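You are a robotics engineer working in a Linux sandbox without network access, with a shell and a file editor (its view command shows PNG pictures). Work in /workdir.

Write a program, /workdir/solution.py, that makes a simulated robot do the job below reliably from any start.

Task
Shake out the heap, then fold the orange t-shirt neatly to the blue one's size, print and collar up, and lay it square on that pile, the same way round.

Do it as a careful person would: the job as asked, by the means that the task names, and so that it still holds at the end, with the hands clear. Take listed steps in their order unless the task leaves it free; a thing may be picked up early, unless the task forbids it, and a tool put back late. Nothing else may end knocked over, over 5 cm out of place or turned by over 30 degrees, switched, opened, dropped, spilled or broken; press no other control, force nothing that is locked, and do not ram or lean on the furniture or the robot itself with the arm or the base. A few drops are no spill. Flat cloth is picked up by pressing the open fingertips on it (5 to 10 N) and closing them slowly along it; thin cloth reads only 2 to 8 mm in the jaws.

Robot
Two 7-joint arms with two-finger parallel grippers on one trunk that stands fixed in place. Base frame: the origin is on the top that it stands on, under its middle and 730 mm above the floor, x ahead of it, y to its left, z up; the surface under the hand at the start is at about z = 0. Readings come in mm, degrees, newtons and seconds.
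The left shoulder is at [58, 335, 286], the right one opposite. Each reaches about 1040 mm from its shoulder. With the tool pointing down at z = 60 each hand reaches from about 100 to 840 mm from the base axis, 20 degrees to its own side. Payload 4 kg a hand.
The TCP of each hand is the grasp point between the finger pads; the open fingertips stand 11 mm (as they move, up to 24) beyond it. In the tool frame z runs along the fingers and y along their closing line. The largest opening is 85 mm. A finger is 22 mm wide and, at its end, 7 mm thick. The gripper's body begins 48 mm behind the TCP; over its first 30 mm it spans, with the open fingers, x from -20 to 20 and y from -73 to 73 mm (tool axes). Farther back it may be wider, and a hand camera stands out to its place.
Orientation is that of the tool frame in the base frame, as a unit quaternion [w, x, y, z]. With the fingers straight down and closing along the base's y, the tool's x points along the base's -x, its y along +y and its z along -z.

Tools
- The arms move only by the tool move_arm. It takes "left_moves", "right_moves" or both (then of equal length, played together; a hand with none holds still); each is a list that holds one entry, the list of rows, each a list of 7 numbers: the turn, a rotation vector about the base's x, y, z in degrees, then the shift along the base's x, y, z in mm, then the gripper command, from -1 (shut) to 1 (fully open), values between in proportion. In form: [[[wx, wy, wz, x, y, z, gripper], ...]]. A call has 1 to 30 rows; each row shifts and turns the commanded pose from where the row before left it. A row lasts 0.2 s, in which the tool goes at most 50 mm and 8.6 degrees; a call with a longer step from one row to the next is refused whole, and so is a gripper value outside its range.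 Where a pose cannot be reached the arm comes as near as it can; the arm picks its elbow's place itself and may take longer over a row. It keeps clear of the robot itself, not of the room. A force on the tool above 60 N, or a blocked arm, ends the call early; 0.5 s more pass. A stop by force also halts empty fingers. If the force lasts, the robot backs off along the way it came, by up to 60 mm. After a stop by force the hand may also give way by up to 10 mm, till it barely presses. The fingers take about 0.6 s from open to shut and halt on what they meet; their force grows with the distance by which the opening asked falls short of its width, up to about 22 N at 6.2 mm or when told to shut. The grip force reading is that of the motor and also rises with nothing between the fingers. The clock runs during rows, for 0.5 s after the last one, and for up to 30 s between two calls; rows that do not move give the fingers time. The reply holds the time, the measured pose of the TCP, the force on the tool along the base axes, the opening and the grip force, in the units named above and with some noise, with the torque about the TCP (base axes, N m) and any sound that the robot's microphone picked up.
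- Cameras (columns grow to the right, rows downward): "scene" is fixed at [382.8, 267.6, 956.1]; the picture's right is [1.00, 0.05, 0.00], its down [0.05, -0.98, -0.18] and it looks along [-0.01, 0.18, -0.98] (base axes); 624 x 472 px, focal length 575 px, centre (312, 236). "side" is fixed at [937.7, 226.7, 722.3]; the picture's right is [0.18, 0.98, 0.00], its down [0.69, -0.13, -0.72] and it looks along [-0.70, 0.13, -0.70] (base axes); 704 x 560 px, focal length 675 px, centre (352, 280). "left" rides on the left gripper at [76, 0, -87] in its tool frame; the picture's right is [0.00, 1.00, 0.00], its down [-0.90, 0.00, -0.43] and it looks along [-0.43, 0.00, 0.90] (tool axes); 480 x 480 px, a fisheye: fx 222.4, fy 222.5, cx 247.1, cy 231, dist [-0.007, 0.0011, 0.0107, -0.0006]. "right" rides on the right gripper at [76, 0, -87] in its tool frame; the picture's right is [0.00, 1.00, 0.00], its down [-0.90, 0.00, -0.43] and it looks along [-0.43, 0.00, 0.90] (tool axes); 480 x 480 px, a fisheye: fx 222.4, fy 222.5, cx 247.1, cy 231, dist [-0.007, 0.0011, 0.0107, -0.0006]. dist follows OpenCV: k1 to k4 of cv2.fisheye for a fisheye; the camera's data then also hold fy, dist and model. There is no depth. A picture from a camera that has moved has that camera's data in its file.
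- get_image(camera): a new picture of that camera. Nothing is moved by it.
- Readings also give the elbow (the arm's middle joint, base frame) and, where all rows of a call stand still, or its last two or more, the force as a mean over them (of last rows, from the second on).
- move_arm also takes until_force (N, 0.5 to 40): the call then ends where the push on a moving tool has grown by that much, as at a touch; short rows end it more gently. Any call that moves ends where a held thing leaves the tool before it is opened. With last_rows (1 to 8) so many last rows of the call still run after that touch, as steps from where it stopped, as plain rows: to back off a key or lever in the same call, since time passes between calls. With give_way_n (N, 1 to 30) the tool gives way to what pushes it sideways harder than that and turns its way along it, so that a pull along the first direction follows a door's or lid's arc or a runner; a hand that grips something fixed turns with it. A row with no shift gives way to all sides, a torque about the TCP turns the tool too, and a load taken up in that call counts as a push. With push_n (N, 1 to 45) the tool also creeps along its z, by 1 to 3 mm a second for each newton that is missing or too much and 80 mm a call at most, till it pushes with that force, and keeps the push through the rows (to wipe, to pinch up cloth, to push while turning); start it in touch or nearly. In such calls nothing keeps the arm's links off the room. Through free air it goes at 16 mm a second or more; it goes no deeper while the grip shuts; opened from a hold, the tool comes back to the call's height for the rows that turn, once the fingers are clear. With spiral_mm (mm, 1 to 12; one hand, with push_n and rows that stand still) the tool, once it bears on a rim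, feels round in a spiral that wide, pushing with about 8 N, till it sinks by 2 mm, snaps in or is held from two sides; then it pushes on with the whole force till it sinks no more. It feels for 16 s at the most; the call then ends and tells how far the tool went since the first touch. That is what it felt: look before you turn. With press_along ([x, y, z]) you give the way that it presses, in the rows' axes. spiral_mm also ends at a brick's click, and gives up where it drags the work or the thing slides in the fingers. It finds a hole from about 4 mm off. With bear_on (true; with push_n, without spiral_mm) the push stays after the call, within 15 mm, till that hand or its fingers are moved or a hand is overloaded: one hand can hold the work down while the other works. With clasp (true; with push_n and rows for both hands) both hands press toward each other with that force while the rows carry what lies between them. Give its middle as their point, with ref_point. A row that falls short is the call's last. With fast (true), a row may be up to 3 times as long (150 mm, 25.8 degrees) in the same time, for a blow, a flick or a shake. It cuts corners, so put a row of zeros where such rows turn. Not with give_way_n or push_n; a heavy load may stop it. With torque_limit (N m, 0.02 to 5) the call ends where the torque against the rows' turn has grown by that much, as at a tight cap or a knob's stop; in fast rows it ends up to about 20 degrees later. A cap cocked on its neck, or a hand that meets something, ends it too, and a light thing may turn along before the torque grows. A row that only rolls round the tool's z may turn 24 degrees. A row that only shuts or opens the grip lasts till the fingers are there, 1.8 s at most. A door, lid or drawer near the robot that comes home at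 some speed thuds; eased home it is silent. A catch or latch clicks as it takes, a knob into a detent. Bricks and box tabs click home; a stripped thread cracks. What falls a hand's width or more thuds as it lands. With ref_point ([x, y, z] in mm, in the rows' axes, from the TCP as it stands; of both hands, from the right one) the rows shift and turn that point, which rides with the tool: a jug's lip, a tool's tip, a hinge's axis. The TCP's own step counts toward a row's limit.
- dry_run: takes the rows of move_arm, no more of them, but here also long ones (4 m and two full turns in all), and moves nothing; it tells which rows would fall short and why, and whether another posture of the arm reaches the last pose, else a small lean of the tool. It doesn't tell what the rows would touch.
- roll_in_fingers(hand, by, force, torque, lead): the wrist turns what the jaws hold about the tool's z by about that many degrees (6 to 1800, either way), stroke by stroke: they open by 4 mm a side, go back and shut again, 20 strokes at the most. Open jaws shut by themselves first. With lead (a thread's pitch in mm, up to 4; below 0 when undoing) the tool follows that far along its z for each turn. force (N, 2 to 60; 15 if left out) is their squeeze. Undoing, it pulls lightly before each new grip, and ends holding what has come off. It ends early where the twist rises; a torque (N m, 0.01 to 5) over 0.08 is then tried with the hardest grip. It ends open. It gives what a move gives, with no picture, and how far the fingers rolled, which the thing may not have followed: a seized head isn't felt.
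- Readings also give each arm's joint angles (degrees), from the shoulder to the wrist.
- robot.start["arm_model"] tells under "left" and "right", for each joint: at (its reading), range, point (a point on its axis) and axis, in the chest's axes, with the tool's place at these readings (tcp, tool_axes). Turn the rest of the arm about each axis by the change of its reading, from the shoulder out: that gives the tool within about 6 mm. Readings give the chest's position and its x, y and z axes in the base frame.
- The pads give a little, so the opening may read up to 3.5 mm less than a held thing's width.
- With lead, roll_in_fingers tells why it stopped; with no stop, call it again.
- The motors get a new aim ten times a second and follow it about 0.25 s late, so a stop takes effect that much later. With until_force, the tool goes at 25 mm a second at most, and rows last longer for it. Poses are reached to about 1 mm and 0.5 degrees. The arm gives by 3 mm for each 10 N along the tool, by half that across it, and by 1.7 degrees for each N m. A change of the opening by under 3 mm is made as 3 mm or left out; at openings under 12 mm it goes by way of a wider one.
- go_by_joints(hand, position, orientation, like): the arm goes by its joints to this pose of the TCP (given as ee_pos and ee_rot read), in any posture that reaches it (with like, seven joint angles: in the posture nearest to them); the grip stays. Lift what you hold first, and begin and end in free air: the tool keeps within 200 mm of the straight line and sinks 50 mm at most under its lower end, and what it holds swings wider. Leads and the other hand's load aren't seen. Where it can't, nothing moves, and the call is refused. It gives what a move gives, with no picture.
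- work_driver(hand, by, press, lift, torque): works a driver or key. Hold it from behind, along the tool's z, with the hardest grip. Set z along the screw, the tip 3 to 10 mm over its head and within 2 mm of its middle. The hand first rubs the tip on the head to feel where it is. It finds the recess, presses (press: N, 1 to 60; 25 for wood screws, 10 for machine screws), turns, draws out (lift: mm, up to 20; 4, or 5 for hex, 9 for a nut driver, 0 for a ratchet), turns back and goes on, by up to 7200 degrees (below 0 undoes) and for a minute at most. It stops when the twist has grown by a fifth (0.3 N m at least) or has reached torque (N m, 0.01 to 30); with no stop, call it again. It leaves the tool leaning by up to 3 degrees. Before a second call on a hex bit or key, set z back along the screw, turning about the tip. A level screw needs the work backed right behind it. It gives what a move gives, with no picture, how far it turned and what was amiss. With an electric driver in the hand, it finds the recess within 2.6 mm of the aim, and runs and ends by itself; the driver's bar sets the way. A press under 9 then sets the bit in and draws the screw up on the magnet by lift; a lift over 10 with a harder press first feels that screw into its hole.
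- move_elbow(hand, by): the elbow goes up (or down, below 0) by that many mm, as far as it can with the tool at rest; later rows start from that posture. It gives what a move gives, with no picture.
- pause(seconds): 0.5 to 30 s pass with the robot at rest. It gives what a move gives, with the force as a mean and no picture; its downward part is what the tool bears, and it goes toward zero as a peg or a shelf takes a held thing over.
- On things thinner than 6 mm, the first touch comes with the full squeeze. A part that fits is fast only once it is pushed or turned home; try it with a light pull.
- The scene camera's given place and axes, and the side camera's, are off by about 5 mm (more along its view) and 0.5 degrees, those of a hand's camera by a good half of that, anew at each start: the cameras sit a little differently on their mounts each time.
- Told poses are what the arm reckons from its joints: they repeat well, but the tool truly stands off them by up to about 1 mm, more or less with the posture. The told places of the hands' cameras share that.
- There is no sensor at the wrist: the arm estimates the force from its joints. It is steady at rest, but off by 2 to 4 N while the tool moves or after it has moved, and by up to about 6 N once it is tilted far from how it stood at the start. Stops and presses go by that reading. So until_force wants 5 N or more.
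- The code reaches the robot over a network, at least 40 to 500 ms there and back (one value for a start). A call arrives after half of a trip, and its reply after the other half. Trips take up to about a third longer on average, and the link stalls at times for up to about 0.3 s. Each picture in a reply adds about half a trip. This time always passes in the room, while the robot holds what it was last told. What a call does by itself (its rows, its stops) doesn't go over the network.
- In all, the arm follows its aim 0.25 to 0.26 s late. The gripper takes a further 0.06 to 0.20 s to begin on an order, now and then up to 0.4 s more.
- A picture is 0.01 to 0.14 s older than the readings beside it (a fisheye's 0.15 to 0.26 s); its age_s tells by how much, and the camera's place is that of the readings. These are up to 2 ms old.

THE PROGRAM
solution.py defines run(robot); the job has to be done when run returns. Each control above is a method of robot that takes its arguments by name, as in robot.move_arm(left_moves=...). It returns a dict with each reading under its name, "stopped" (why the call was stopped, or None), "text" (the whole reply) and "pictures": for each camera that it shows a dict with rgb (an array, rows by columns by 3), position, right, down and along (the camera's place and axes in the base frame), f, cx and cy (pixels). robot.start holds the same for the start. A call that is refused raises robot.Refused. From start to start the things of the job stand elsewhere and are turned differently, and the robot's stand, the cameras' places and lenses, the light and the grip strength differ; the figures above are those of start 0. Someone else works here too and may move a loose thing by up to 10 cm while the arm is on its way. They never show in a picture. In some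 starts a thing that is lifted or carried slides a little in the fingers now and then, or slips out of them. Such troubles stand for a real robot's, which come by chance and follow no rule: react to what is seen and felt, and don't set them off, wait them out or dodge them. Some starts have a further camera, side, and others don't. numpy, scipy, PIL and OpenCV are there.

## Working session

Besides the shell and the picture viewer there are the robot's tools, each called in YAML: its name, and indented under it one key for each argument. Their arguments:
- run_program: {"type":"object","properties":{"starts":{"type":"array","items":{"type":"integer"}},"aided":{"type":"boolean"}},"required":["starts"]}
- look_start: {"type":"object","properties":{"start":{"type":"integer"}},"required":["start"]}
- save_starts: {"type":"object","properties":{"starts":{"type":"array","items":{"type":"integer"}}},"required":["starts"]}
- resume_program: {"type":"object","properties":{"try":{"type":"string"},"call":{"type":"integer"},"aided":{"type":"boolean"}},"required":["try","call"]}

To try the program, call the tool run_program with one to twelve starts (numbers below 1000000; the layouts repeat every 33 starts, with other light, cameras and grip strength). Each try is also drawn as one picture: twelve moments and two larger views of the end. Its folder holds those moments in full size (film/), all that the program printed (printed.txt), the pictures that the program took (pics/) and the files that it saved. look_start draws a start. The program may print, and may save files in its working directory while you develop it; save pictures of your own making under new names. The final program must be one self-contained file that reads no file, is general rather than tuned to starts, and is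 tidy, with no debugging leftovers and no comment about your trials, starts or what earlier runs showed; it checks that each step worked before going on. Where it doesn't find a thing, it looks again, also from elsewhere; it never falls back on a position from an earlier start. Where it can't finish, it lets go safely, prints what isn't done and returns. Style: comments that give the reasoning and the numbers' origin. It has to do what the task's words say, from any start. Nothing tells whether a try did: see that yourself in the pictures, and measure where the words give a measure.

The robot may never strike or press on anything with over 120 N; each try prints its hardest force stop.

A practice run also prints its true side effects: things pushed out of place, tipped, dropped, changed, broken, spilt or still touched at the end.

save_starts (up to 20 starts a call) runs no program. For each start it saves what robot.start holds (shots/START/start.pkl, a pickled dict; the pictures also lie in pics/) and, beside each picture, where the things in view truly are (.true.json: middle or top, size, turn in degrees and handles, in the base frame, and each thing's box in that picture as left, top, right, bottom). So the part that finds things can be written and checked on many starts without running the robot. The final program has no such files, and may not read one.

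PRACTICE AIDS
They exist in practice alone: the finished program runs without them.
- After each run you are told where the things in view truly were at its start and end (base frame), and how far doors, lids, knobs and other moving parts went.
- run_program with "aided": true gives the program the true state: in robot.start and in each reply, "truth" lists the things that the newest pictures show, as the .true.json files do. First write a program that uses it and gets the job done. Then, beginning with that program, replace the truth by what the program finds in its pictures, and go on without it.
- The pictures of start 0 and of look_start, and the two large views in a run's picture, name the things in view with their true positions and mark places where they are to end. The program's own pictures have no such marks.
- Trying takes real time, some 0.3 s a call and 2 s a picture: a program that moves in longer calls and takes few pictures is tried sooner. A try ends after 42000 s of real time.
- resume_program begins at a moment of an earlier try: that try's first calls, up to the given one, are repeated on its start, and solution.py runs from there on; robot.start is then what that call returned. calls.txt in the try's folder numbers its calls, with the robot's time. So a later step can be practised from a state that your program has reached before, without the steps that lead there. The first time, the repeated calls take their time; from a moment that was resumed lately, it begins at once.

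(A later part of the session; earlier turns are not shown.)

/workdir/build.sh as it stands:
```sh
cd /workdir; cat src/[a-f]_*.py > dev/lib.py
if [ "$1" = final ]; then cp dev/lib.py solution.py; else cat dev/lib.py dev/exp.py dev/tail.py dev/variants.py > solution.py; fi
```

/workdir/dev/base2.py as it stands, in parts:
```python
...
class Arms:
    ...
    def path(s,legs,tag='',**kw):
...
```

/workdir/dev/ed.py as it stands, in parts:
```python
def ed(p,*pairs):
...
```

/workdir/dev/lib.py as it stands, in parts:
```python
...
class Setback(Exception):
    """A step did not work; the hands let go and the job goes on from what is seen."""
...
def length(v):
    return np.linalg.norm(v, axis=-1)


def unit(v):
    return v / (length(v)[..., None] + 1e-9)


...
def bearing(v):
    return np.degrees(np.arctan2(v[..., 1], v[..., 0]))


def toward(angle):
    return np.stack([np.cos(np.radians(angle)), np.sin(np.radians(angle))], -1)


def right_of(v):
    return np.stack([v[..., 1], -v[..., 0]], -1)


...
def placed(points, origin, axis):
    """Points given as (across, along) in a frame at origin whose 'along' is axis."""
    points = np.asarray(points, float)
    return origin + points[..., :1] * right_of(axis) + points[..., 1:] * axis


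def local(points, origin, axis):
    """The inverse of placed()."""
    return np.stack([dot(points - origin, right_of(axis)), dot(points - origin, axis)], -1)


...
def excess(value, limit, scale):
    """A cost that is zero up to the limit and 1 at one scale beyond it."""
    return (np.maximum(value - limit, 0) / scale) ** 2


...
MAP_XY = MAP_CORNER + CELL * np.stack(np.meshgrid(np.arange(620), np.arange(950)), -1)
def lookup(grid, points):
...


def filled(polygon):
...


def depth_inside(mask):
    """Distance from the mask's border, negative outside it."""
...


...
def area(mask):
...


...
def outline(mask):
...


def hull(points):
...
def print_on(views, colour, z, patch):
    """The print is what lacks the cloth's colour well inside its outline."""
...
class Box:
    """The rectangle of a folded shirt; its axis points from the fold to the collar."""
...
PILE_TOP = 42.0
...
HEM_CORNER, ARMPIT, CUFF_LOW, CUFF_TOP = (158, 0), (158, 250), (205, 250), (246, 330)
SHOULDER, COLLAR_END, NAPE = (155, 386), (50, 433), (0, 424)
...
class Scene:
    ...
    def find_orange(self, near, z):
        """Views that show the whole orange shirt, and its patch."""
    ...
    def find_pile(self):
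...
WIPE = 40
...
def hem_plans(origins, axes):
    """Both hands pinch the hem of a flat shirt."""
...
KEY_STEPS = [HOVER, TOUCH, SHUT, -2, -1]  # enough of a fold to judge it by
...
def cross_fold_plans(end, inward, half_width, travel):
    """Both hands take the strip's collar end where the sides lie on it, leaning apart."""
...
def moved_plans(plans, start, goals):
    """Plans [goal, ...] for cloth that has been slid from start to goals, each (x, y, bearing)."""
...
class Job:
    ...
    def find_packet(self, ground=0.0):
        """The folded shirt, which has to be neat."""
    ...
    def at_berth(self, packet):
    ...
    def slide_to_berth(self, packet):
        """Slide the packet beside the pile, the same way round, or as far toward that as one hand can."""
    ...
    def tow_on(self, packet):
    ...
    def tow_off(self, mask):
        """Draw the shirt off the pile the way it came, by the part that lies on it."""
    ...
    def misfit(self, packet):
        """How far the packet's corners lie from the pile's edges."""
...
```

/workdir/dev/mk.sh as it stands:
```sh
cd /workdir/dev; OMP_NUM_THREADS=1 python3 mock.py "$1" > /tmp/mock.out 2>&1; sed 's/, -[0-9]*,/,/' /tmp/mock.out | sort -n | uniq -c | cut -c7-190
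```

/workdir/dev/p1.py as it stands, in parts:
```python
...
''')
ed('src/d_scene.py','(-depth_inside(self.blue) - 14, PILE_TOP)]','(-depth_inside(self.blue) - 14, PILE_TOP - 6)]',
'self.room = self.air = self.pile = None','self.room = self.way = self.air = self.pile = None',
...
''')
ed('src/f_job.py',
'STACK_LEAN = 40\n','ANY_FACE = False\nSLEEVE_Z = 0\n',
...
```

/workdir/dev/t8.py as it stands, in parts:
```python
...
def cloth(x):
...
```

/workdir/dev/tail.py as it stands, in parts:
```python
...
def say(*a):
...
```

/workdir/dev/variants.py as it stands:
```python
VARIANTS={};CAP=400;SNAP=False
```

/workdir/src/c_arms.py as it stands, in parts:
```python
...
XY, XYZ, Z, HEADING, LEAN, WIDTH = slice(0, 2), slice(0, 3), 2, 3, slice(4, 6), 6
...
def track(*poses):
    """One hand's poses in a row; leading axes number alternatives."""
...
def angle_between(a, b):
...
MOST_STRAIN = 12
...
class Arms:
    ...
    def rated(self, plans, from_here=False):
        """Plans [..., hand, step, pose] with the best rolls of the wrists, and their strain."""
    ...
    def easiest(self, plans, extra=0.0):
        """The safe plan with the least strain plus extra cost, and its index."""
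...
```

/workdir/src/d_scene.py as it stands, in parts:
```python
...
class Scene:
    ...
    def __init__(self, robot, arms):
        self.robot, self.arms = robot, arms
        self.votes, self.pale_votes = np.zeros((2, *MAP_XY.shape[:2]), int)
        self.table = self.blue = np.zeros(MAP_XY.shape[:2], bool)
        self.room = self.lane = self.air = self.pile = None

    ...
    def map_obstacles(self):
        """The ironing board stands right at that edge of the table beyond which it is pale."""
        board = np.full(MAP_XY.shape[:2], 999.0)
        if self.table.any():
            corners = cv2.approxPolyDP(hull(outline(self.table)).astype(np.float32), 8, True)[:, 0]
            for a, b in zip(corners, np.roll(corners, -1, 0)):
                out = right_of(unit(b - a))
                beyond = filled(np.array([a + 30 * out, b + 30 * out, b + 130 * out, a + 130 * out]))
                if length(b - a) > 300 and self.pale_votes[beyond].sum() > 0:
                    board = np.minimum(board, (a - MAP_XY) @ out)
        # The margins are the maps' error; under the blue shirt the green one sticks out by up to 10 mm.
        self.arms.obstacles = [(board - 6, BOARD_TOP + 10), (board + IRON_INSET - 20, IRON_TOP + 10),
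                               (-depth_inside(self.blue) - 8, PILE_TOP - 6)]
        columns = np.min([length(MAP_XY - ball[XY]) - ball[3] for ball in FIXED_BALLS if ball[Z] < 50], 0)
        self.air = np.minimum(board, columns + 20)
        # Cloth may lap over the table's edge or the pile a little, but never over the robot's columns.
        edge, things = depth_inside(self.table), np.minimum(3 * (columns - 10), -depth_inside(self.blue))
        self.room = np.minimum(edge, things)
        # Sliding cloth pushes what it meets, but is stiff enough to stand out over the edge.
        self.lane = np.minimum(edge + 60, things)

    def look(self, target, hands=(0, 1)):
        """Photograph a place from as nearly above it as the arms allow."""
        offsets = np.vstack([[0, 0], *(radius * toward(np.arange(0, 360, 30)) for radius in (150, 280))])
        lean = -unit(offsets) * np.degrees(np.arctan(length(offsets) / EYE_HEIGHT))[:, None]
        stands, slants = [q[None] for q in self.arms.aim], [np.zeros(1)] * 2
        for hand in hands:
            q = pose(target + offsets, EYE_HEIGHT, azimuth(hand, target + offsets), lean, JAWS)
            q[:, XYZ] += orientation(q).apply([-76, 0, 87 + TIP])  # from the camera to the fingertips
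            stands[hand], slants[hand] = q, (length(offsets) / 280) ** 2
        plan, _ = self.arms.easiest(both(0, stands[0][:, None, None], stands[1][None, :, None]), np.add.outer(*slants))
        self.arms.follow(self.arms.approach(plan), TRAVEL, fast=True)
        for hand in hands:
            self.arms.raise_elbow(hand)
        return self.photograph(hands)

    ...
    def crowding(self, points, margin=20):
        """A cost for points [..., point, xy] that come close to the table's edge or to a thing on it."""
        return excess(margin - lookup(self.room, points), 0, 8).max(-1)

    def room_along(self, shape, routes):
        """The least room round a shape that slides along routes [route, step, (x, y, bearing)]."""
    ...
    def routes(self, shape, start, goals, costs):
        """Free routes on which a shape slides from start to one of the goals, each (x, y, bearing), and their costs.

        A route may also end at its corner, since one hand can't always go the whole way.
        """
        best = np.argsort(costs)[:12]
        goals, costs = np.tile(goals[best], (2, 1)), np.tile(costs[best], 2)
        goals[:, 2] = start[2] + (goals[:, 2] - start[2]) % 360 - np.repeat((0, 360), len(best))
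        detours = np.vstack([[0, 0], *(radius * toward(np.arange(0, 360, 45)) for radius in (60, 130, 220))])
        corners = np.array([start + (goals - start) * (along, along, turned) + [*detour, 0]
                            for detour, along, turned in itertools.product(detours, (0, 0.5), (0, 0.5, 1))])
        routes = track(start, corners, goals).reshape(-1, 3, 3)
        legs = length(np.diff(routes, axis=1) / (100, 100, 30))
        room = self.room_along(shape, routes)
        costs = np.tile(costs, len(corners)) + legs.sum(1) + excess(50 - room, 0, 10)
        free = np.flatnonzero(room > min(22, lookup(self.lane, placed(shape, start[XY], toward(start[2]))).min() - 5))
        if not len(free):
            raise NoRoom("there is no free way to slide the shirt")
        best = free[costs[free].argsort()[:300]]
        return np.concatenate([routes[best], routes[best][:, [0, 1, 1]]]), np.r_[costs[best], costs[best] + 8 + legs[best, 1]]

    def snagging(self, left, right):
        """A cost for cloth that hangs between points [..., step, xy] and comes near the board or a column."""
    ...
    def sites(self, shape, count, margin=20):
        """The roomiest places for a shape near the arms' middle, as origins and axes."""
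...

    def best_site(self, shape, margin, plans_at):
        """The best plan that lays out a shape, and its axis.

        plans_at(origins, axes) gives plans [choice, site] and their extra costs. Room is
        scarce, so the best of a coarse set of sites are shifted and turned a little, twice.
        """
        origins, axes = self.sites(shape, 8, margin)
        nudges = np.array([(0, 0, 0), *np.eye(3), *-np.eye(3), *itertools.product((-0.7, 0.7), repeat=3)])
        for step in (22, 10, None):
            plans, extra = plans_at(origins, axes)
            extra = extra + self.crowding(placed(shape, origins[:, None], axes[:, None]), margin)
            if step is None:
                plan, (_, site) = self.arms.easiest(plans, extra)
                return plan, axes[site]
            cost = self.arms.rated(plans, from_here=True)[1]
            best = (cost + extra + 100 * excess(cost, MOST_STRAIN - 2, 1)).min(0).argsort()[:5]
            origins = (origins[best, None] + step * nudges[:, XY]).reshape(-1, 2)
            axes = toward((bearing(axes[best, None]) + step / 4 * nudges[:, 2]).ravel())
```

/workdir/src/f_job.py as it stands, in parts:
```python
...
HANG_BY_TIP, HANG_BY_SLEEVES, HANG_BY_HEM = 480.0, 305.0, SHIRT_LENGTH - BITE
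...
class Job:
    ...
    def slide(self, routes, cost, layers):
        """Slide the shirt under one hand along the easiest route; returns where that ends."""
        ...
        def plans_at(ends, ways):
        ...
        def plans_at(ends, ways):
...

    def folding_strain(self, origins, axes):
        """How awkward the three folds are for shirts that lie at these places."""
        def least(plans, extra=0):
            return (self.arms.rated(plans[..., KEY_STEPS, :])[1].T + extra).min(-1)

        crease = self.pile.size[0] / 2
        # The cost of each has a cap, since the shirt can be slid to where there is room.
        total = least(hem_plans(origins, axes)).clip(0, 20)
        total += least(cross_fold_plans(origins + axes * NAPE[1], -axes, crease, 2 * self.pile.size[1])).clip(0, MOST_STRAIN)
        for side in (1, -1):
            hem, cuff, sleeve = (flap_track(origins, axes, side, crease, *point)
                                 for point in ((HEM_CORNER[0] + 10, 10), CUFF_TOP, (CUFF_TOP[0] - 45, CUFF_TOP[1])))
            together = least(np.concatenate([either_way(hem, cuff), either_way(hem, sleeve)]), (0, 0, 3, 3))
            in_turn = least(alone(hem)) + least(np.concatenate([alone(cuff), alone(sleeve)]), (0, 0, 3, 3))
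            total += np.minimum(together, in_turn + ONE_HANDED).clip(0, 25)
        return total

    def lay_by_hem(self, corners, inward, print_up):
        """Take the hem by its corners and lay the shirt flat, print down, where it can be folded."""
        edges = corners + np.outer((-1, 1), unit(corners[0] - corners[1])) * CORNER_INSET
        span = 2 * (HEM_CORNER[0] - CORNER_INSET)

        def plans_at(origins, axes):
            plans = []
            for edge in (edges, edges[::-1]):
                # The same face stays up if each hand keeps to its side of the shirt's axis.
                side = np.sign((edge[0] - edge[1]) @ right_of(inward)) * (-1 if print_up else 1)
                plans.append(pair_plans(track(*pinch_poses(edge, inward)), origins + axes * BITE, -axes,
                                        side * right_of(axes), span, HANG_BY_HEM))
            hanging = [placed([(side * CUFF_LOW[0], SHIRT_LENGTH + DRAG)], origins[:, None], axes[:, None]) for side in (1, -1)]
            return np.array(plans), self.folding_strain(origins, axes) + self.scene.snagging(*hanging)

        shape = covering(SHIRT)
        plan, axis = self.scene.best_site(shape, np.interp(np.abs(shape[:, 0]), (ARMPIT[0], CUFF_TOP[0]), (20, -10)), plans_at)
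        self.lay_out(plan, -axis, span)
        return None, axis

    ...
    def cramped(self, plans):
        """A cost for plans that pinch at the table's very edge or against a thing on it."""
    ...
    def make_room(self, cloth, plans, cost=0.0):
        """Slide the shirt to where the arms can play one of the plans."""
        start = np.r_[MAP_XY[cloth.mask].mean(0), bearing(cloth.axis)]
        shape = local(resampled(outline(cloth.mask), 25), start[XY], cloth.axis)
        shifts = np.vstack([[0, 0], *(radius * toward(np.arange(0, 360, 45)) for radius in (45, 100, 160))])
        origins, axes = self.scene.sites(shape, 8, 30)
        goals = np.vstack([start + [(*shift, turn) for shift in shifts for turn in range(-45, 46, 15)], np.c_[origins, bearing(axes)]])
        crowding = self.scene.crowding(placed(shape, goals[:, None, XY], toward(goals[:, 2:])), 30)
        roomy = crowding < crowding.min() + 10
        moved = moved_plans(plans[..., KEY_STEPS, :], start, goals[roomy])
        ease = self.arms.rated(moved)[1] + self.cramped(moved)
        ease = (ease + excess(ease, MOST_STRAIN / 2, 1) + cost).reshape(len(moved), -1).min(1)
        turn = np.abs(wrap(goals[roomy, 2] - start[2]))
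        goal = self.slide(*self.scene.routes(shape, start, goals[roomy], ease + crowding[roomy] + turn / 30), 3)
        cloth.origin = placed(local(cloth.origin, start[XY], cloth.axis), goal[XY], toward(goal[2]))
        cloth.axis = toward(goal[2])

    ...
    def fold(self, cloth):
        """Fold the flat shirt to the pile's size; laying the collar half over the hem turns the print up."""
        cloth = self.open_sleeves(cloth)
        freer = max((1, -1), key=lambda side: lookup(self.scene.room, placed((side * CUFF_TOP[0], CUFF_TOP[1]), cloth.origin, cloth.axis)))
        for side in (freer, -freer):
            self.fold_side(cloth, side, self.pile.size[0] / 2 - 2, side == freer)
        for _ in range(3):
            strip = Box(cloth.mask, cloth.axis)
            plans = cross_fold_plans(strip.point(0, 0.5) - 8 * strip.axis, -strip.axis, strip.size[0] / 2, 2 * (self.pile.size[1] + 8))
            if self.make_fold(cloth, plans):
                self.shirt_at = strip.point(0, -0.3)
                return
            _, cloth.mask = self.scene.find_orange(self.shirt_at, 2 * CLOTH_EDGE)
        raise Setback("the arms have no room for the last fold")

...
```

View /workdir/dev/m.png

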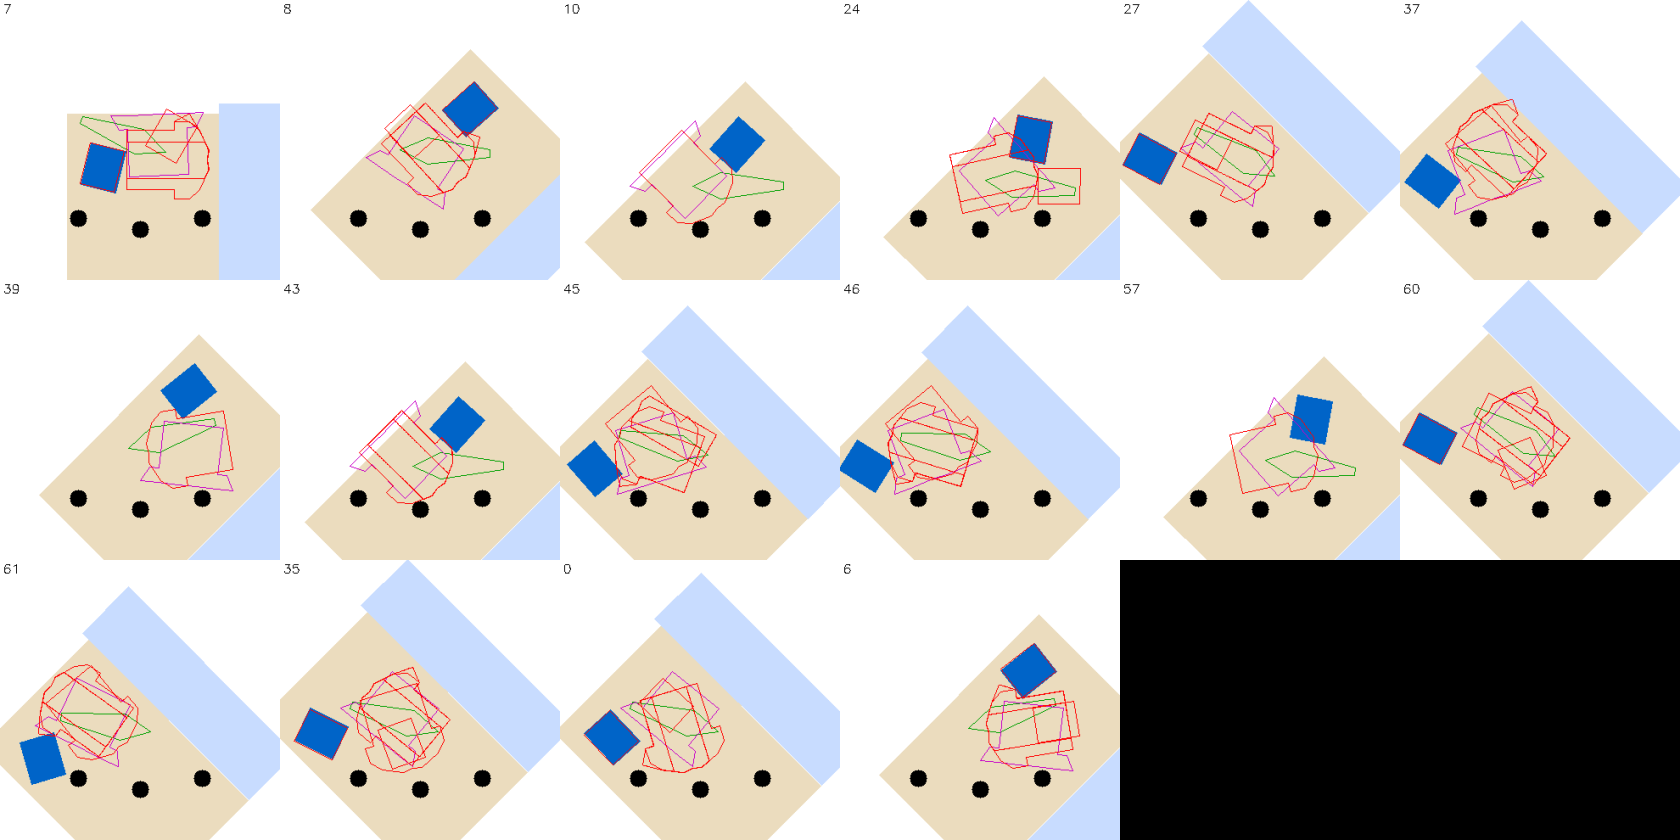

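```bash
cd /workdir; cat > /tmp/p3.py <<'EOF'
import sys;sys.path.insert(0,'/workdir/dev')
from ed import ed
ed('src/d_scene.py','self.room = self.lane = self.air','self.edge = self.things = self.lane = self.air',
('        edge, things = ','    def look('),'''        self.edge, self.things = depth_inside(self.table), np.minimum(3 * (columns - 10), -depth_inside(self.blue))
        # Sliding cloth pushes what it meets, but is stiff enough to stand out over the edge.
        self.lane = np.minimum(self.edge + 60, self.things)

''','''        return excess(margin - lookup(self.room, points), 0, 8).max(-1)
''','''        lack = np.maximum(margin - lookup(self.edge, points), np.maximum(margin, -10) - lookup(self.things, points))
        return excess(lack, 0, 8).max(-1)
''',('    def best_site(',None),'''    def good_sites(self, shape, margin, cost_at):
        """Origins and axes for a shape round those where cost_at(origins, axes) is least, and how crowded they are.

        Room is scarce, so the best of a coarse set of sites are shifted and turned a little, again and again.
        """
        origins, axes = self.sites(shape, 8, margin)
        nudges = np.array([(0, 0, 0), *np.eye(3), *-np.eye(3), *itertools.product((-0.7, 0.7), repeat=3)])
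        for step in (36, 20, 10, None):
            crowding = self.crowding(placed(shape, origins[:, None], axes[:, None]), margin)
            if step is None:
                return origins, axes, crowding
            cost, best = cost_at(origins, axes) + crowding, []
            for _ in range(6):  # the best, but not all alike
                best.append(cost.argmin())
                cost[length(origins - origins[best[-1]]) + 3 * angle_between(axes, axes[best[-1]]) < 2 * step] = np.inf
            origins = (origins[best, None] + step * nudges[:, XY]).reshape(-1, 2)
            axes = toward((bearing(axes[best, None]) + step / 4 * nudges[:, 2]).ravel())

    def best_site(self, shape, margin, plans_at):
        """The best plan that lays out a shape, and its axis; plans_at gives plans [choice, site] and extra costs."""
        def cost_at(origins, axes):
            plans, extra = plans_at(origins, axes)
            cost = self.arms.rated(plans)[1]
            return (cost + extra + 100 * excess(cost, MOST_STRAIN - 2, 1)).min(0)

        origins, axes, crowding = self.good_sites(shape, margin, cost_at)
        plans, extra = plans_at(origins, axes)
        plan, (_, site) = self.arms.easiest(plans, extra + crowding)
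        return plan, axes[site]


''')
ed('src/f_job.py',('        shifts = np.vstack([[0, 0], *(radius * toward(np.arange(0, 360, 45)) for radius in (45','        cloth.origin = placed(local('),'''
        def cost_at(origins, axes):
            moved = moved_plans(plans[..., KEY_STEPS, :], start, np.c_[origins, bearing(axes)])
            ease = self.arms.rated(moved)[1] + self.cramped(moved)
            ease = (ease + 4 * np.maximum(ease - MOST_STRAIN / 2, 0) + cost).reshape(len(moved), -1).min(1)
            return ease + angle_between(axes, cloth.axis) / 15 + length(origins - start[XY]) / 100

        origins, axes, crowding = self.scene.good_sites(shape, 10, cost_at)
        goal = self.slide(*self.scene.routes(shape, start, np.c_[origins, bearing(axes)], cost_at(origins, axes) + crowding), 3)
''','lookup(self.scene.room, placed((side * CUFF_TOP[0], CUFF_TOP[1]), cloth.origin, cloth.axis)))',
'self.scene.crowding(placed([CUFF_TOP] * np.array([side, 1]), cloth.origin, cloth.axis), 200))','freer = max(','freer = min(',
'def folding_strain(self, origins, axes):','def folding_strain(self, origins, axes):',
('        total = least(either_way' if 0 else '        total = least(hem_plans','        for side in (1, -1):\n            hem, cuff'),
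'''        total = least(cross_fold_plans(origins + axes * NAPE[1], -axes, crease, 2 * self.pile.size[1])).clip(0, MOST_STRAIN)
''','''            return (self.arms.rated(plans[..., KEY_STEPS, :])[1].T + extra).min(-1)
''','''            return ((self.arms.rated(plans[..., KEY_STEPS, :])[1] + self.cramped(plans)).T + extra).min(-1)
''','''            for edge in (edges, edges[::-1]):
''','''            for wipe, edge in itertools.product((WIPE, 15), (edges, edges[::-1])):
''','side * right_of(axes), span, HANG_BY_HEM))','side * right_of(axes), span, HANG_BY_HEM, wipe))',
'''            return np.array(plans), self.folding_strain(origins, axes) + self.scene.snagging(*hanging)
''','''            # A print that does not show may only be covered, and then the hem has to be taken once more.
            again = 0 if print_up else self.arms.rated(hem_plans(origins, axes))[1].min(0).clip(0, 100)
            extra = self.folding_strain(origins, axes) + self.scene.snagging(*hanging) + again
            return np.array(plans), np.add.outer((0, 0, 5, 5), extra)
''','(ARMPIT[0], CUFF_TOP[0]), (20, -10))','(ARMPIT[0], CUFF_TOP[0]), (20, -60))')
ed('src/d_scene.py','''        best = np.argsort(costs)[:12]
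''','''        least = min(22, lookup(self.lane, placed(shape, start[XY], toward(start[2]))).min() - 5)
        best = np.argsort(costs + 1e6 * (self.room_along(shape, track(goals, goals)) <= least))[:12]
''',('np.flatnonzero(room > min(22','\n        if not len(free)'),'np.flatnonzero(room > least)')
ed('src/f_job.py','good_sites(shape, 10, cost_at)','good_sites(shape, 30, cost_at)')
EOF
python3 /tmp/p3.py; sh build.sh; sh dev/mk.sh "[7,10,24,37,39,43,45,57,61,35,0,6,1,40]"
```

```text
1 0 (45, 465, 760) t184 cpu29 lay_b:4/24 fold_:0/11* fold:8/8 OK
1 Starting over: the arms have no room for the next step.
2 Starting over: there is no free way to slide the shirt.
1 1 (45, 365, 858) t201 cpu34 lay_b:3/127 fold_:1/8* make_:0/16 slide:1/7 OK
1 6 (-45, 365, 875) t200 cpu36 lay_b:7/40 fold_:5/15* make_:0/17 slide:1/16 OK
1 7 (0, 415, 614) t190 cpu37 lay_b:2/30 open_:0/7 make_:0/9 OK
1 10 (-45, 415, 719) t112 cpu23 sprea:5/31 lay_b:8/147 make_:NO67 FAIL
1 24 (-45, 465, 810) t96 cpu25 sprea:9/24 lay_b:3/177 FAIL
1 35 (45, 465, 862) t238 cpu48 lay_b:1/27 lay_b:2/16 make_:0/19 OK
1 37 (45, 365, 803) t240 cpu57 lay_b:0/128 make_:0/2 lay_b:2/42 make_:1/22 OK
1 39 (-45, 365, 875) t215 cpu51 lay_b:7/40 lay_b:4/21 fold_:6/7 make_:0/12 slide:0/8 OK
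1 40 (0, 415, 614) t207 cpu39 lay_b:2/30 lay_b:7/58 fold:12/12 slide:0/8 OK
1 43 (-45, 415, 719) t168 cpu42 sprea:5/31 lay_b:8/147 lay_b:NO28 sprea:6/30 fold_:10/19* make_:0/32 FAIL
1 45 (45, 365, 762) t237 cpu53 lay_b:0/128 make_:0/2 lay_b:2/40 fold_:0/9* make_:1/21 OK
1 57 (-45, 465, 810) t128 cpu35 sprea:9/24 lay_b:3/177 lay_b:11/282 FAIL
1 61 (45, 365, 753) t255 cpu54 lay_b:2/129 make_:0/2 lay_b:3/42 open_:0/17 fold_:3/14* make_:1/22 slide:0/7 OK
```

```bash
cd /workdir; cat > dev/exp.py <<'EOF'


# ======================= experiments (development only) =======================
TOWS=[]
_fp=Job.find_packet
def fp(self,ground=0.):
    try: return _fp(self,ground)
    except Setback:
        if not TOWS: raise
        v,m=self.scene.find_orange(self.shirt_at,ground+12);c=filled(hull(outline(m)));k=print_on(v,'orange',ground+12,c)
        if area(k)<300 or area(c)>62000: raise
        return Box(c,unit(MAP_XY[c].mean(0)-MAP_XY[k].mean(0)))
Job.find_packet=fp
_stack=Job.stack
def stack(self):
    if not TOWS: return _stack(self)
    while TOWS:
        globals().update(zip(('HITCH','TRAIL','TOW_LIFT','TOW_SLOPE'),TOWS[0]));say('TOW',TOWS[0])
        for _ in range(4):
            p=self.find_packet();self.pile=self.scene.find_pile()
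            if self.at_berth(p): break
            self.slide_to_berth(p)
        else: raise Setback('no berth')
        self.tow_on(p)
        try: p=self.find_packet(PILE_TOP);self.misfit(p)
        finally: TOWS.pop(0)
        if TOWS: self.tow_off(p.mask)
Job.stack=stack
EOF
cat > dev/v9.py <<'EOF'
_A,_B,_C,_D,_E=(0,90,70,1.),(0,90,45,1.5),(0,90,100,.8),(-.25,60,60,1.2),(-.5,32,55,2)
VARIANTS={s:dict(TOWS=list(t)) for s,t in {0:(_A,_B,_D),1:(_D,_A,_B),2:(_B,_C,_A),5:(_E,_A,_C),6:(_C,_A,_B),7:(_A,_C,_B),12:(_B,_A,_C),15:(_A,_D,_B),20:(_D,_B,_A),28:(_A,_B,_C),29:(_D,_C,_A),30:(_C,_A,_B)}.items()}
EOF
(cat dev/v9.py; echo "CAP=400;SNAP=False") > dev/variants.py; sh build.sh; sh dev/mk.sh "[1,2,5,15,20,28,29,30,12]"; grep -c RESULT /tmp/mock/000_start{1,2,5,15,20,28,29,30,12}/log.txt | tr '\n' ' '; (cat dev/v9.py; echo "CAP=9000;SNAP=True") > dev/variants.py; sh build.sh
```

```text
1 Starting over: there is no free way to slide the shirt.
1 1 (45, 365, 858) t295 cpu37 lay_b:3/127 fold_:1/8* make_:0/16 slide:1/7 OK
1 2 (45, 465, 862) t303 cpu38 lay_b:1/27 fold_:3/8* make_:0/5 OK
1 5 (0, 415, 812) t142 cpu24 lay_b:1/10 open_:0/17 FAIL
1 12 (45, 365, 762) t291 cpu35 lay_b:0/128 fold_:6/14* fold:7/7* slide:1/7 OK
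1 15 (-45, 365, 756) t292 cpu38 lay_b:3/29 fold_:4/9* make_:0/17 slide:2/14 OK
1 20 (0, 415, 612) t277 cpu39 lay_b:1/23 open_:0/14 make_:0/8 OK
1 28 (45, 365, 753) t299 cpu33 lay_b:2/129 fold_:6/14* fold:7/7* slide:0/8 OK
1 29 (45, 515, 712) t273 cpu37 lay_b:5/17 OK
1 30 (45, 465, 709) t271 cpu36 lay_b:3/21 fold_:2/12* OK
/tmp/mock/000_start1/log.txt:3 /tmp/mock/000_start2/log.txt:3 /tmp/mock/000_start5/log.txt:0 /tmp/mock/000_start15/log.txt:3 /tmp/mock/000_start20/log.txt:3 /tmp/mock/000_start28/log.txt:3 /tmp/mock/000_start29/log.txt:3 /tmp/mock/000_start30/log.txt:3 /tmp/mock/000_start12/log.txt:3 
```

```bash
cd /workdir; sed -i 's/5:(_E,_A,_C)/5:(_B,_A,_C)/; s/29:(_D,_C,_A)/9:(_E,_C,_D)/' dev/v9.py; (cat dev/v9.py; echo "CAP=400;SNAP=True") > dev/variants.py; sh build.sh; sh dev/mk.sh "[9,5]"; (cat dev/v9.py; echo "CAP=9000;SNAP=True") > dev/variants.py; sh build.sh
```

```text
1 5 (0, 415, 812) t260 cpu48 lay_b:1/10 open_:0/17 OK
1 9 (0, 415, 806) t279 cpu52 lay_b:6/17 OK
```

run_program:
  starts: [0,1,2,5,6,7,9,12,15,20,28,30]
  aided: true

```text
start 0: the program ran to its end; ended at 492 s after 269 calls; force stops 0; side effects: none; picture: runs/009_start0/film.png
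truly, at the start (base frame, mm): orange t-shirt middle [509.0, 285.0, 32.0], its own corners (two of the hem, then the upper outer ends) [[557.0, 323.0, 1.0], [512.0, 294.0, 2.0], [423.0, 350.0, 1.0], [593.0, 256.0, 1.0]], the middle of its top edge [426.0, 245.0, 4.0], 20% lying open; folded blue t-shirt middle [277.0, 468.0, 31.0], turned 133.0 degrees; folded green t-shirt middle [271.0, 477.0, 10.0], turned 130.0 degrees
truly, at the end (base frame, mm): orange t-shirt middle [322.0, 241.0, 14.0], its own corners (two of the hem, then the upper outer ends) [[248.0, 224.0, 7.0], [247.0, 285.0, 15.0], [283.0, 316.0, 11.0], [323.0, 118.0, 1.0]], the middle of its top edge [221.0, 174.0, 2.0], 34% lying open
Starting over: the shirt no longer lies flat.

start 1: the program ran to its end; ended at 474 s after 149 calls; force stops 0; side effects: wt tee is still touched; picture: runs/009_start1/film.png
truly, at the start (base frame, mm): orange t-shirt middle [483.0, 505.0, 32.0], its own corners (two of the hem, then the upper outer ends) [[516.0, 557.0, 1.0], [483.0, 514.0, 2.0], [381.0, 539.0, 1.0], [572.0, 504.0, 1.0]], the middle of its top edge [418.0, 440.0, 4.0], 20% lying open; folded blue t-shirt middle [283.0, 642.0, 31.0], turned 136.0 degrees; folded green t-shirt middle [277.0, 648.0, 10.0], turned 133.0 degrees; linen napkin middle [615.0, -165.0, 131.0], its own corners [[619.0, 66.0, 132.0], [401.0, -146.0, 134.0], [606.0, -375.0, 131.0], [825.0, -163.0, 131.0]], 100% lying open
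truly, at the end (base frame, mm): orange t-shirt middle [466.0, 307.0, 280.0], its own corners (two of the hem, then the upper outer ends) [[443.0, 477.0, 82.0], [402.0, 278.0, 106.0], [474.0, 137.0, 431.0], [469.0, 481.0, 421.0]], the middle of its top edge [519.0, 263.0, 321.0], 21% lying open
Starting over: the shirt no longer lies flat.

start 2: the program ran to its end; ended at 461 s after 172 calls; force stops 0; side effects: wt tee is still touched; picture: runs/009_start2/film.png
truly, at the start (base frame, mm): orange t-shirt middle [578.0, 386.0, 32.0], its own corners (two of the hem, then the upper outer ends) [[605.0, 441.0, 1.0], [577.0, 395.0, 2.0], [472.0, 408.0, 1.0], [666.0, 395.0, 1.0]], the middle of its top edge [520.0, 314.0, 4.0], 20% lying open; folded blue t-shirt middle [297.0, 524.0, 31.0], turned 154.0 degrees; folded green t-shirt middle [292.0, 526.0, 10.0], turned 151.0 degrees
truly, at the end (base frame, mm): orange t-shirt middle [360.0, 209.0, 16.0], its own corners (two of the hem, then the upper outer ends) [[287.0, 302.0, 49.0], [421.0, 399.0, 2.0], [362.0, 201.0, 1.0], [314.0, 130.0, 2.0]], the middle of its top edge [405.0, 14.0, 15.0], 39% lying open; folded blue t-shirt middle [297.0, 524.0, 31.0], turned 154.0 degrees; folded green t-shirt middle [292.0, 526.0, 10.0], turned 151.0 degrees
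Starting over: the arms have no room for the last fold.

start 5: the program ran to its end; ended at 444 s after 192 calls; force stops 0; side effects: wt tee is still touched; picture: runs/009_start5/film.png
truly, at the start (base frame, mm): orange t-shirt middle [585.0, -95.0, 32.0], its own corners (two of the hem, then the upper outer ends) [[647.0, -89.0, 1.0], [592.0, -90.0, 2.0], [550.0, 6.0, 1.0], [639.0, -165.0, 1.0]], the middle of its top edge [494.0, -83.0, 4.0], 19% lying open; folded blue t-shirt middle [508.0, 177.0, 31.0], turned 76.0 degrees; folded green t-shirt middle [512.0, 187.0, 10.0], turned 74.0 degrees; linen napkin middle [268.0, -602.0, 131.0], its own corners [[435.0, -441.0, 132.0], [131.0, -437.0, 134.0], [114.0, -744.0, 131.0], [419.0, -748.0, 131.0]], 100% lying open; iron middle [730.0, -600.0, 206.0], turned -180.0 degrees
truly, at the end (base frame, mm): orange t-shirt middle [488.0, -33.0, 9.0], its own corners (two of the hem, then the upper outer ends) [[254.0, -140.0, 2.0], [509.0, -294.0, 12.0], [744.0, -64.0, 35.0], [318.0, 163.0, 31.0]], the middle of its top edge [547.0, 82.0, 10.0], 82% lying open; folded blue t-shirt middle [512.0, 199.0, 31.0], turned 79.0 degrees; folded green t-shirt middle [512.0, 189.0, 10.0], turned 74.0 degrees
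truly, parts that move: iron heat dial turns from 0 (shut) to 270 (open) degrees: 0 at the start, 0 to 0 on the way, 0 at the end
Starting over: the arms have no room for the next step.

start 6: the program ran to its end; ended at 561 s after 200 calls; force stops 0; side effects: wt tee is still touched; picture: runs/009_start6/film.png
truly, at the start (base frame, mm): orange t-shirt middle [435.0, -525.0, 32.0], its own corners (two of the hem, then the upper outer ends) [[474.0, -574.0, 1.0], [444.0, -528.0, 2.0], [501.0, -440.0, 1.0], [406.0, -609.0, 1.0]], the middle of its top edge [396.0, -443.0, 4.0], 19% lying open; folded blue t-shirt middle [628.0, -257.0, 31.0], turned 38.0 degrees; folded green t-shirt middle [640.0, -248.0, 10.0], turned 36.0 degrees
truly, at the end (base frame, mm): orange t-shirt middle [371.0, -170.0, 15.0], its own corners (two of the hem, then the upper outer ends) [[378.0, -435.0, 22.0], [379.0, -170.0, 44.0], [339.0, -79.0, 1.0], [361.0, -197.0, 1.0]], the middle of its top edge [413.0, 1.0, 2.0], 36% lying open; folded blue t-shirt middle [628.0, -257.0, 31.0], turned 38.0 degrees; folded green t-shirt middle [640.0, -248.0, 10.0], turned 36.0 degrees
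Starting over: the shirt no longer lies flat.
Starting over: the shirt no longer lies flat.
Starting over: the shirt no longer lies flat.
Starting over: the shirt no longer lies flat.
Starting over: a move ended early (out of reach).

start 7: the program ran to its end; ended at 381 s after 142 calls; force stops 0; side effects: wt tee is still touched; picture: runs/009_start7/film.png
truly, at the start (base frame, mm): orange t-shirt middle [432.0, -70.0, 32.0], its own corners (two of the hem, then the upper outer ends) [[489.0, -46.0, 1.0], [438.0, -63.0, 2.0], [367.0, 15.0, 1.0], [505.0, -121.0, 1.0]], the middle of its top edge [342.0, -87.0, 4.0], 19% lying open; folded blue t-shirt middle [326.0, 196.0, 31.0], turned 76.0 degrees; folded green t-shirt middle [330.0, 205.0, 10.0], turned 73.0 degrees; iron heat dial middle [515.0, -600.0, 209.0], turned to 0.0 degrees (shut 0.0, open 270.0)
truly, at the end (base frame, mm): orange t-shirt middle [111.0, -195.0, 202.0], its own corners (two of the hem, then the upper outer ends) [[143.0, -198.0, 468.0], [127.0, -91.0, 230.0], [104.0, -136.0, 5.0], [142.0, -218.0, 138.0]], the middle of its top edge [81.0, -217.0, 31.0], 11% lying open; folded blue t-shirt middle [323.0, 197.0, 31.0], turned 76.0 degrees; folded green t-shirt middle [328.0, 203.0, 10.0], turned 71.0 degrees
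truly, parts that move: iron heat dial turns from 0 (shut) to 270 (open) degrees: 0 at the start, 0 to 0 on the way, 0 at the end; rear wheel turns from 0 (shut) to 360 (open) degrees: 0 at the start, 0 to 0 on the way, 0 at the end
Starting over: the shirt no longer lies flat.
Starting over: a move ended early (out of reach).
Not done: the orange t-shirt is nowhere to be seen on the table.

start 9: the program ran to its end; ended at 447 s after 163 calls; force stops 0; side effects: wt tee is still touched; picture: runs/009_start9/film.png
truly, at the start (base frame, mm): orange t-shirt middle [564.0, -24.0, 32.0], its own corners (two of the hem, then the upper outer ends) [[626.0, -21.0, 1.0], [572.0, -19.0, 2.0], [534.0, 79.0, 1.0], [615.0, -97.0, 1.0]], the middle of its top edge [474.0, -8.0, 4.0], 19% lying open; folded blue t-shirt middle [624.0, 192.0, 31.0], turned 95.0 degrees; folded green t-shirt middle [622.0, 198.0, 10.0], turned 92.0 degrees
truly, at the end (base frame, mm): orange t-shirt middle [386.0, -11.0, 8.0], its own corners (two of the hem, then the upper outer ends) [[207.0, 110.0, 13.0], [258.0, 167.0, 12.0], [507.0, -23.0, 14.0], [468.0, -39.0, 12.0]], the middle of its top edge [516.0, -161.0, 2.0], 53% lying open; folded blue t-shirt middle [624.0, 192.0, 31.0], turned 95.0 degrees; folded green t-shirt middle [622.0, 198.0, 10.0], turned 92.0 degrees
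truly, parts that move: iron heat dial turns from 0 (shut) to 270 (open) degrees: 0 at the start, 0 to 0 on the way, 0 at the end

start 12: the program ran to its end; ended at 481 s after 183 calls; force stops 0; side effects: wt tee is still touched; picture: runs/009_start12/film.png
truly, at the start (base frame, mm): orange t-shirt middle [334.0, 354.0, 32.0], its own corners (two of the hem, then the upper outer ends) [[390.0, 381.0, 1.0], [339.0, 362.0, 2.0], [265.0, 437.0, 1.0], [409.0, 307.0, 1.0]], the middle of its top edge [245.0, 333.0, 4.0], 20% lying open; linen napkin middle [544.0, -236.0, 131.0], its own corners [[548.0, -5.0, 132.0], [331.0, -216.0, 134.0], [535.0, -446.0, 131.0], [754.0, -234.0, 131.0]], 100% lying open; folded blue t-shirt middle [215.0, 560.0, 31.0], turned 131.0 degrees; folded green t-shirt middle [207.0, 570.0, 10.0], turned 128.0 degrees
truly, at the end (base frame, mm): orange t-shirt middle [333.0, 205.0, 13.0], its own corners (two of the hem, then the upper outer ends) [[379.0, 457.0, 22.0], [397.0, 207.0, 1.0], [346.0, 92.0, 1.0], [321.0, 231.0, 1.0]], the middle of its top edge [259.0, 57.0, 1.0], 36% lying open; folded blue t-shirt middle [215.0, 560.0, 31.0], turned 131.0 degrees; folded green t-shirt middle [207.0, 570.0, 10.0], turned 128.0 degrees; linen napkin middle [544.0, -236.0, 131.0], its own corners [[548.0, -5.0, 132.0], [331.0, -216.0, 134.0], [535.0, -446.0, 131.0], [754.0, -234.0, 131.0]], 100% lying open
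Starting over: a move ended early (out of reach).
Starting over: a move ended early (out of reach).
Starting over: a move ended early (out of reach).
Starting over: a move ended early (out of reach).
Starting over: a move ended early (out of reach).
Starting over: something stands in the hands' way.
Starting over: something stands in the hands' way.
Starting over: a move ended early (out of reach).
Starting over: something stands in the hands' way.
Starting over: the shirt no longer lies flat.

start 15: the program ran to its end; ended at 427 s after 184 calls; force stops 0; side effects: none; picture: runs/009_start15/film.png
truly, at the start (base frame, mm): orange t-shirt middle [370.0, -421.0, 32.0], its own corners (two of the hem, then the upper outer ends) [[423.0, -454.0, 1.0], [380.0, -421.0, 2.0], [404.0, -319.0, 1.0], [371.0, -510.0, 1.0]], the middle of its top edge [305.0, -357.0, 4.0], 20% lying open; folded blue t-shirt middle [579.0, -203.0, 31.0], turned 50.0 degrees; folded green t-shirt middle [582.0, -197.0, 10.0], turned 47.0 degrees; iron heat dial middle [81.0, -859.0, 209.0], turned to 0.0 degrees (shut 0.0, open 270.0); iron middle [92.0, -870.0, 206.0], turned 135.0 degrees
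truly, at the end (base frame, mm): orange t-shirt middle [404.0, -434.0, 14.0], its own corners (two of the hem, then the upper outer ends) [[303.0, -446.0, 15.0], [379.0, -365.0, 8.0], [441.0, -391.0, 12.0], [308.0, -485.0, 21.0]], the middle of its top edge [322.0, -350.0, 2.0], 31% lying open; folded blue t-shirt middle [611.0, -177.0, 31.0], turned 45.0 degrees; folded green t-shirt middle [614.0, -174.0, 10.0], turned 42.0 degrees
truly, parts that move: iron heat dial turns from 0 (shut) to 270 (open) degrees: 0 at the start, 0 to 0 on the way, 0 at the end

start 20: the program ran to its end; ended at 420 s after 222 calls; force stops 0; side effects: none; picture: runs/009_start20/film.png
truly, at the start (base frame, mm): orange t-shirt middle [435.0, -88.0, 32.0], its own corners (two of the hem, then the upper outer ends) [[496.0, -77.0, 1.0], [442.0, -82.0, 2.0], [391.0, 10.0, 1.0], [495.0, -154.0, 1.0]], the middle of its top edge [343.0, -85.0, 4.0], 20% lying open; folded blue t-shirt middle [379.0, 193.0, 31.0], turned 83.0 degrees; folded green t-shirt middle [382.0, 208.0, 10.0], turned 80.0 degrees; iron heat dial middle [515.0, -600.0, 209.0], turned to 0.0 degrees (shut 0.0, open 270.0); iron middle [530.0, -600.0, 206.0], turned -180.0 degrees
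truly, at the end (base frame, mm): orange t-shirt middle [408.0, 250.0, 44.0], its own corners (two of the hem, then the upper outer ends) [[300.0, 145.0, 24.0], [364.0, 353.0, 52.0], [432.0, 382.0, 32.0], [418.0, 114.0, 15.0]], the middle of its top edge [295.0, 296.0, 43.0], 35% lying open; folded blue t-shirt middle [401.0, 285.0, 31.0], turned 84.0 degrees; folded green t-shirt middle [390.0, 269.0, 10.0], turned 81.0 degrees
truly, parts that move: iron heat dial turns from 0 (shut) to 270 (open) degrees: 0 at the start, 0 to 0 on the way, 0 at the end; rear wheel turns from 0 (shut) to 360 (open) degrees: 0 at the start, 0 to 0 on the way, 0 at the end

start 28: the program ran to its end; ended at 610 s after 229 calls; force stops 0; side effects: none; picture: runs/009_start28/film.png
truly, at the start (base frame, mm): orange t-shirt middle [463.0, 362.0, 32.0], its own corners (two of the hem, then the upper outer ends) [[497.0, 414.0, 1.0], [464.0, 371.0, 2.0], [361.0, 397.0, 1.0], [552.0, 361.0, 1.0]], the middle of its top edge [398.0, 298.0, 4.0], 20% lying open; folded blue t-shirt middle [164.0, 519.0, 31.0], turned 106.0 degrees; folded green t-shirt middle [168.0, 525.0, 10.0], turned 103.0 degrees; linen napkin middle [544.0, -236.0, 131.0], its own corners [[548.0, -5.0, 132.0], [331.0, -216.0, 134.0], [535.0, -446.0, 131.0], [754.0, -234.0, 131.0]], 100% lying open
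truly, at the end (base frame, mm): orange t-shirt middle [303.0, 116.0, 12.0], its own corners (two of the hem, then the upper outer ends) [[503.0, 143.0, 12.0], [450.0, 68.0, 23.0], [201.0, 98.0, 37.0], [222.0, 176.0, 16.0]], the middle of its top edge [128.0, 117.0, 2.0], 43% lying open; linen napkin middle [544.0, -236.0, 131.0], its own corners [[548.0, -5.0, 132.0], [331.0, -216.0, 134.0], [535.0, -446.0, 131.0], [754.0, -234.0, 131.0]], 100% lying open; folded blue t-shirt middle [164.0, 519.0, 31.0], turned 106.0 degrees; folded green t-shirt middle [168.0, 525.0, 10.0], turned 103.0 degrees
Starting over: the shirt no longer lies flat.
Starting over: the shirt no longer lies flat.
Starting over: the shirt no longer lies flat.
Starting over: the shirt no longer lies flat.
Starting over: the shirt no longer lies flat.
Starting over: the shirt no longer lies flat.

start 30: the program ran to its end; ended at 615 s after 199 calls; force stops 0; side effects: wt tee is still touched; picture: runs/009_start30/film.png
truly, at the start (base frame, mm): orange t-shirt middle [479.0, 281.0, 32.0], its own corners (two of the hem, then the upper outer ends) [[526.0, 321.0, 1.0], [482.0, 290.0, 2.0], [392.0, 345.0, 1.0], [563.0, 254.0, 1.0]], the middle of its top edge [397.0, 240.0, 4.0], 19% lying open; folded blue t-shirt middle [208.0, 465.0, 31.0], turned 140.0 degrees; folded green t-shirt middle [203.0, 467.0, 10.0], turned 138.0 degrees
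truly, at the end (base frame, mm): orange t-shirt middle [378.0, 117.0, 7.0], its own corners (two of the hem, then the upper outer ends) [[400.0, -134.0, 33.0], [155.0, 59.0, 22.0], [275.0, 293.0, 1.0], [570.0, 101.0, 1.0]], the middle of its top edge [493.0, 280.0, 2.0], 89% lying open; linen napkin middle [579.0, -342.0, 131.0], its own corners [[584.0, -111.0, 132.0], [366.0, -322.0, 134.0], [571.0, -552.0, 131.0], [790.0, -340.0, 131.0]], 100% lying open; folded blue t-shirt middle [208.0, 465.0, 31.0], turned 140.0 degrees; folded green t-shirt middle [203.0, 467.0, 10.0], turned 138.0 degrees
truly, parts that move: iron heat dial turns from 0 (shut) to 270 (open) degrees: 0 at the start, 0 to 0 on the way, 0 at the end
Starting over: the shirt no longer lies flat.
Starting over: the shirt no longer lies flat.
Starting over: the shirt no longer lies flat.
Starting over: the shirt no longer lies flat.
Starting over: the shirt no longer lies flat.
Starting over: the shirt no longer lies flat.
```

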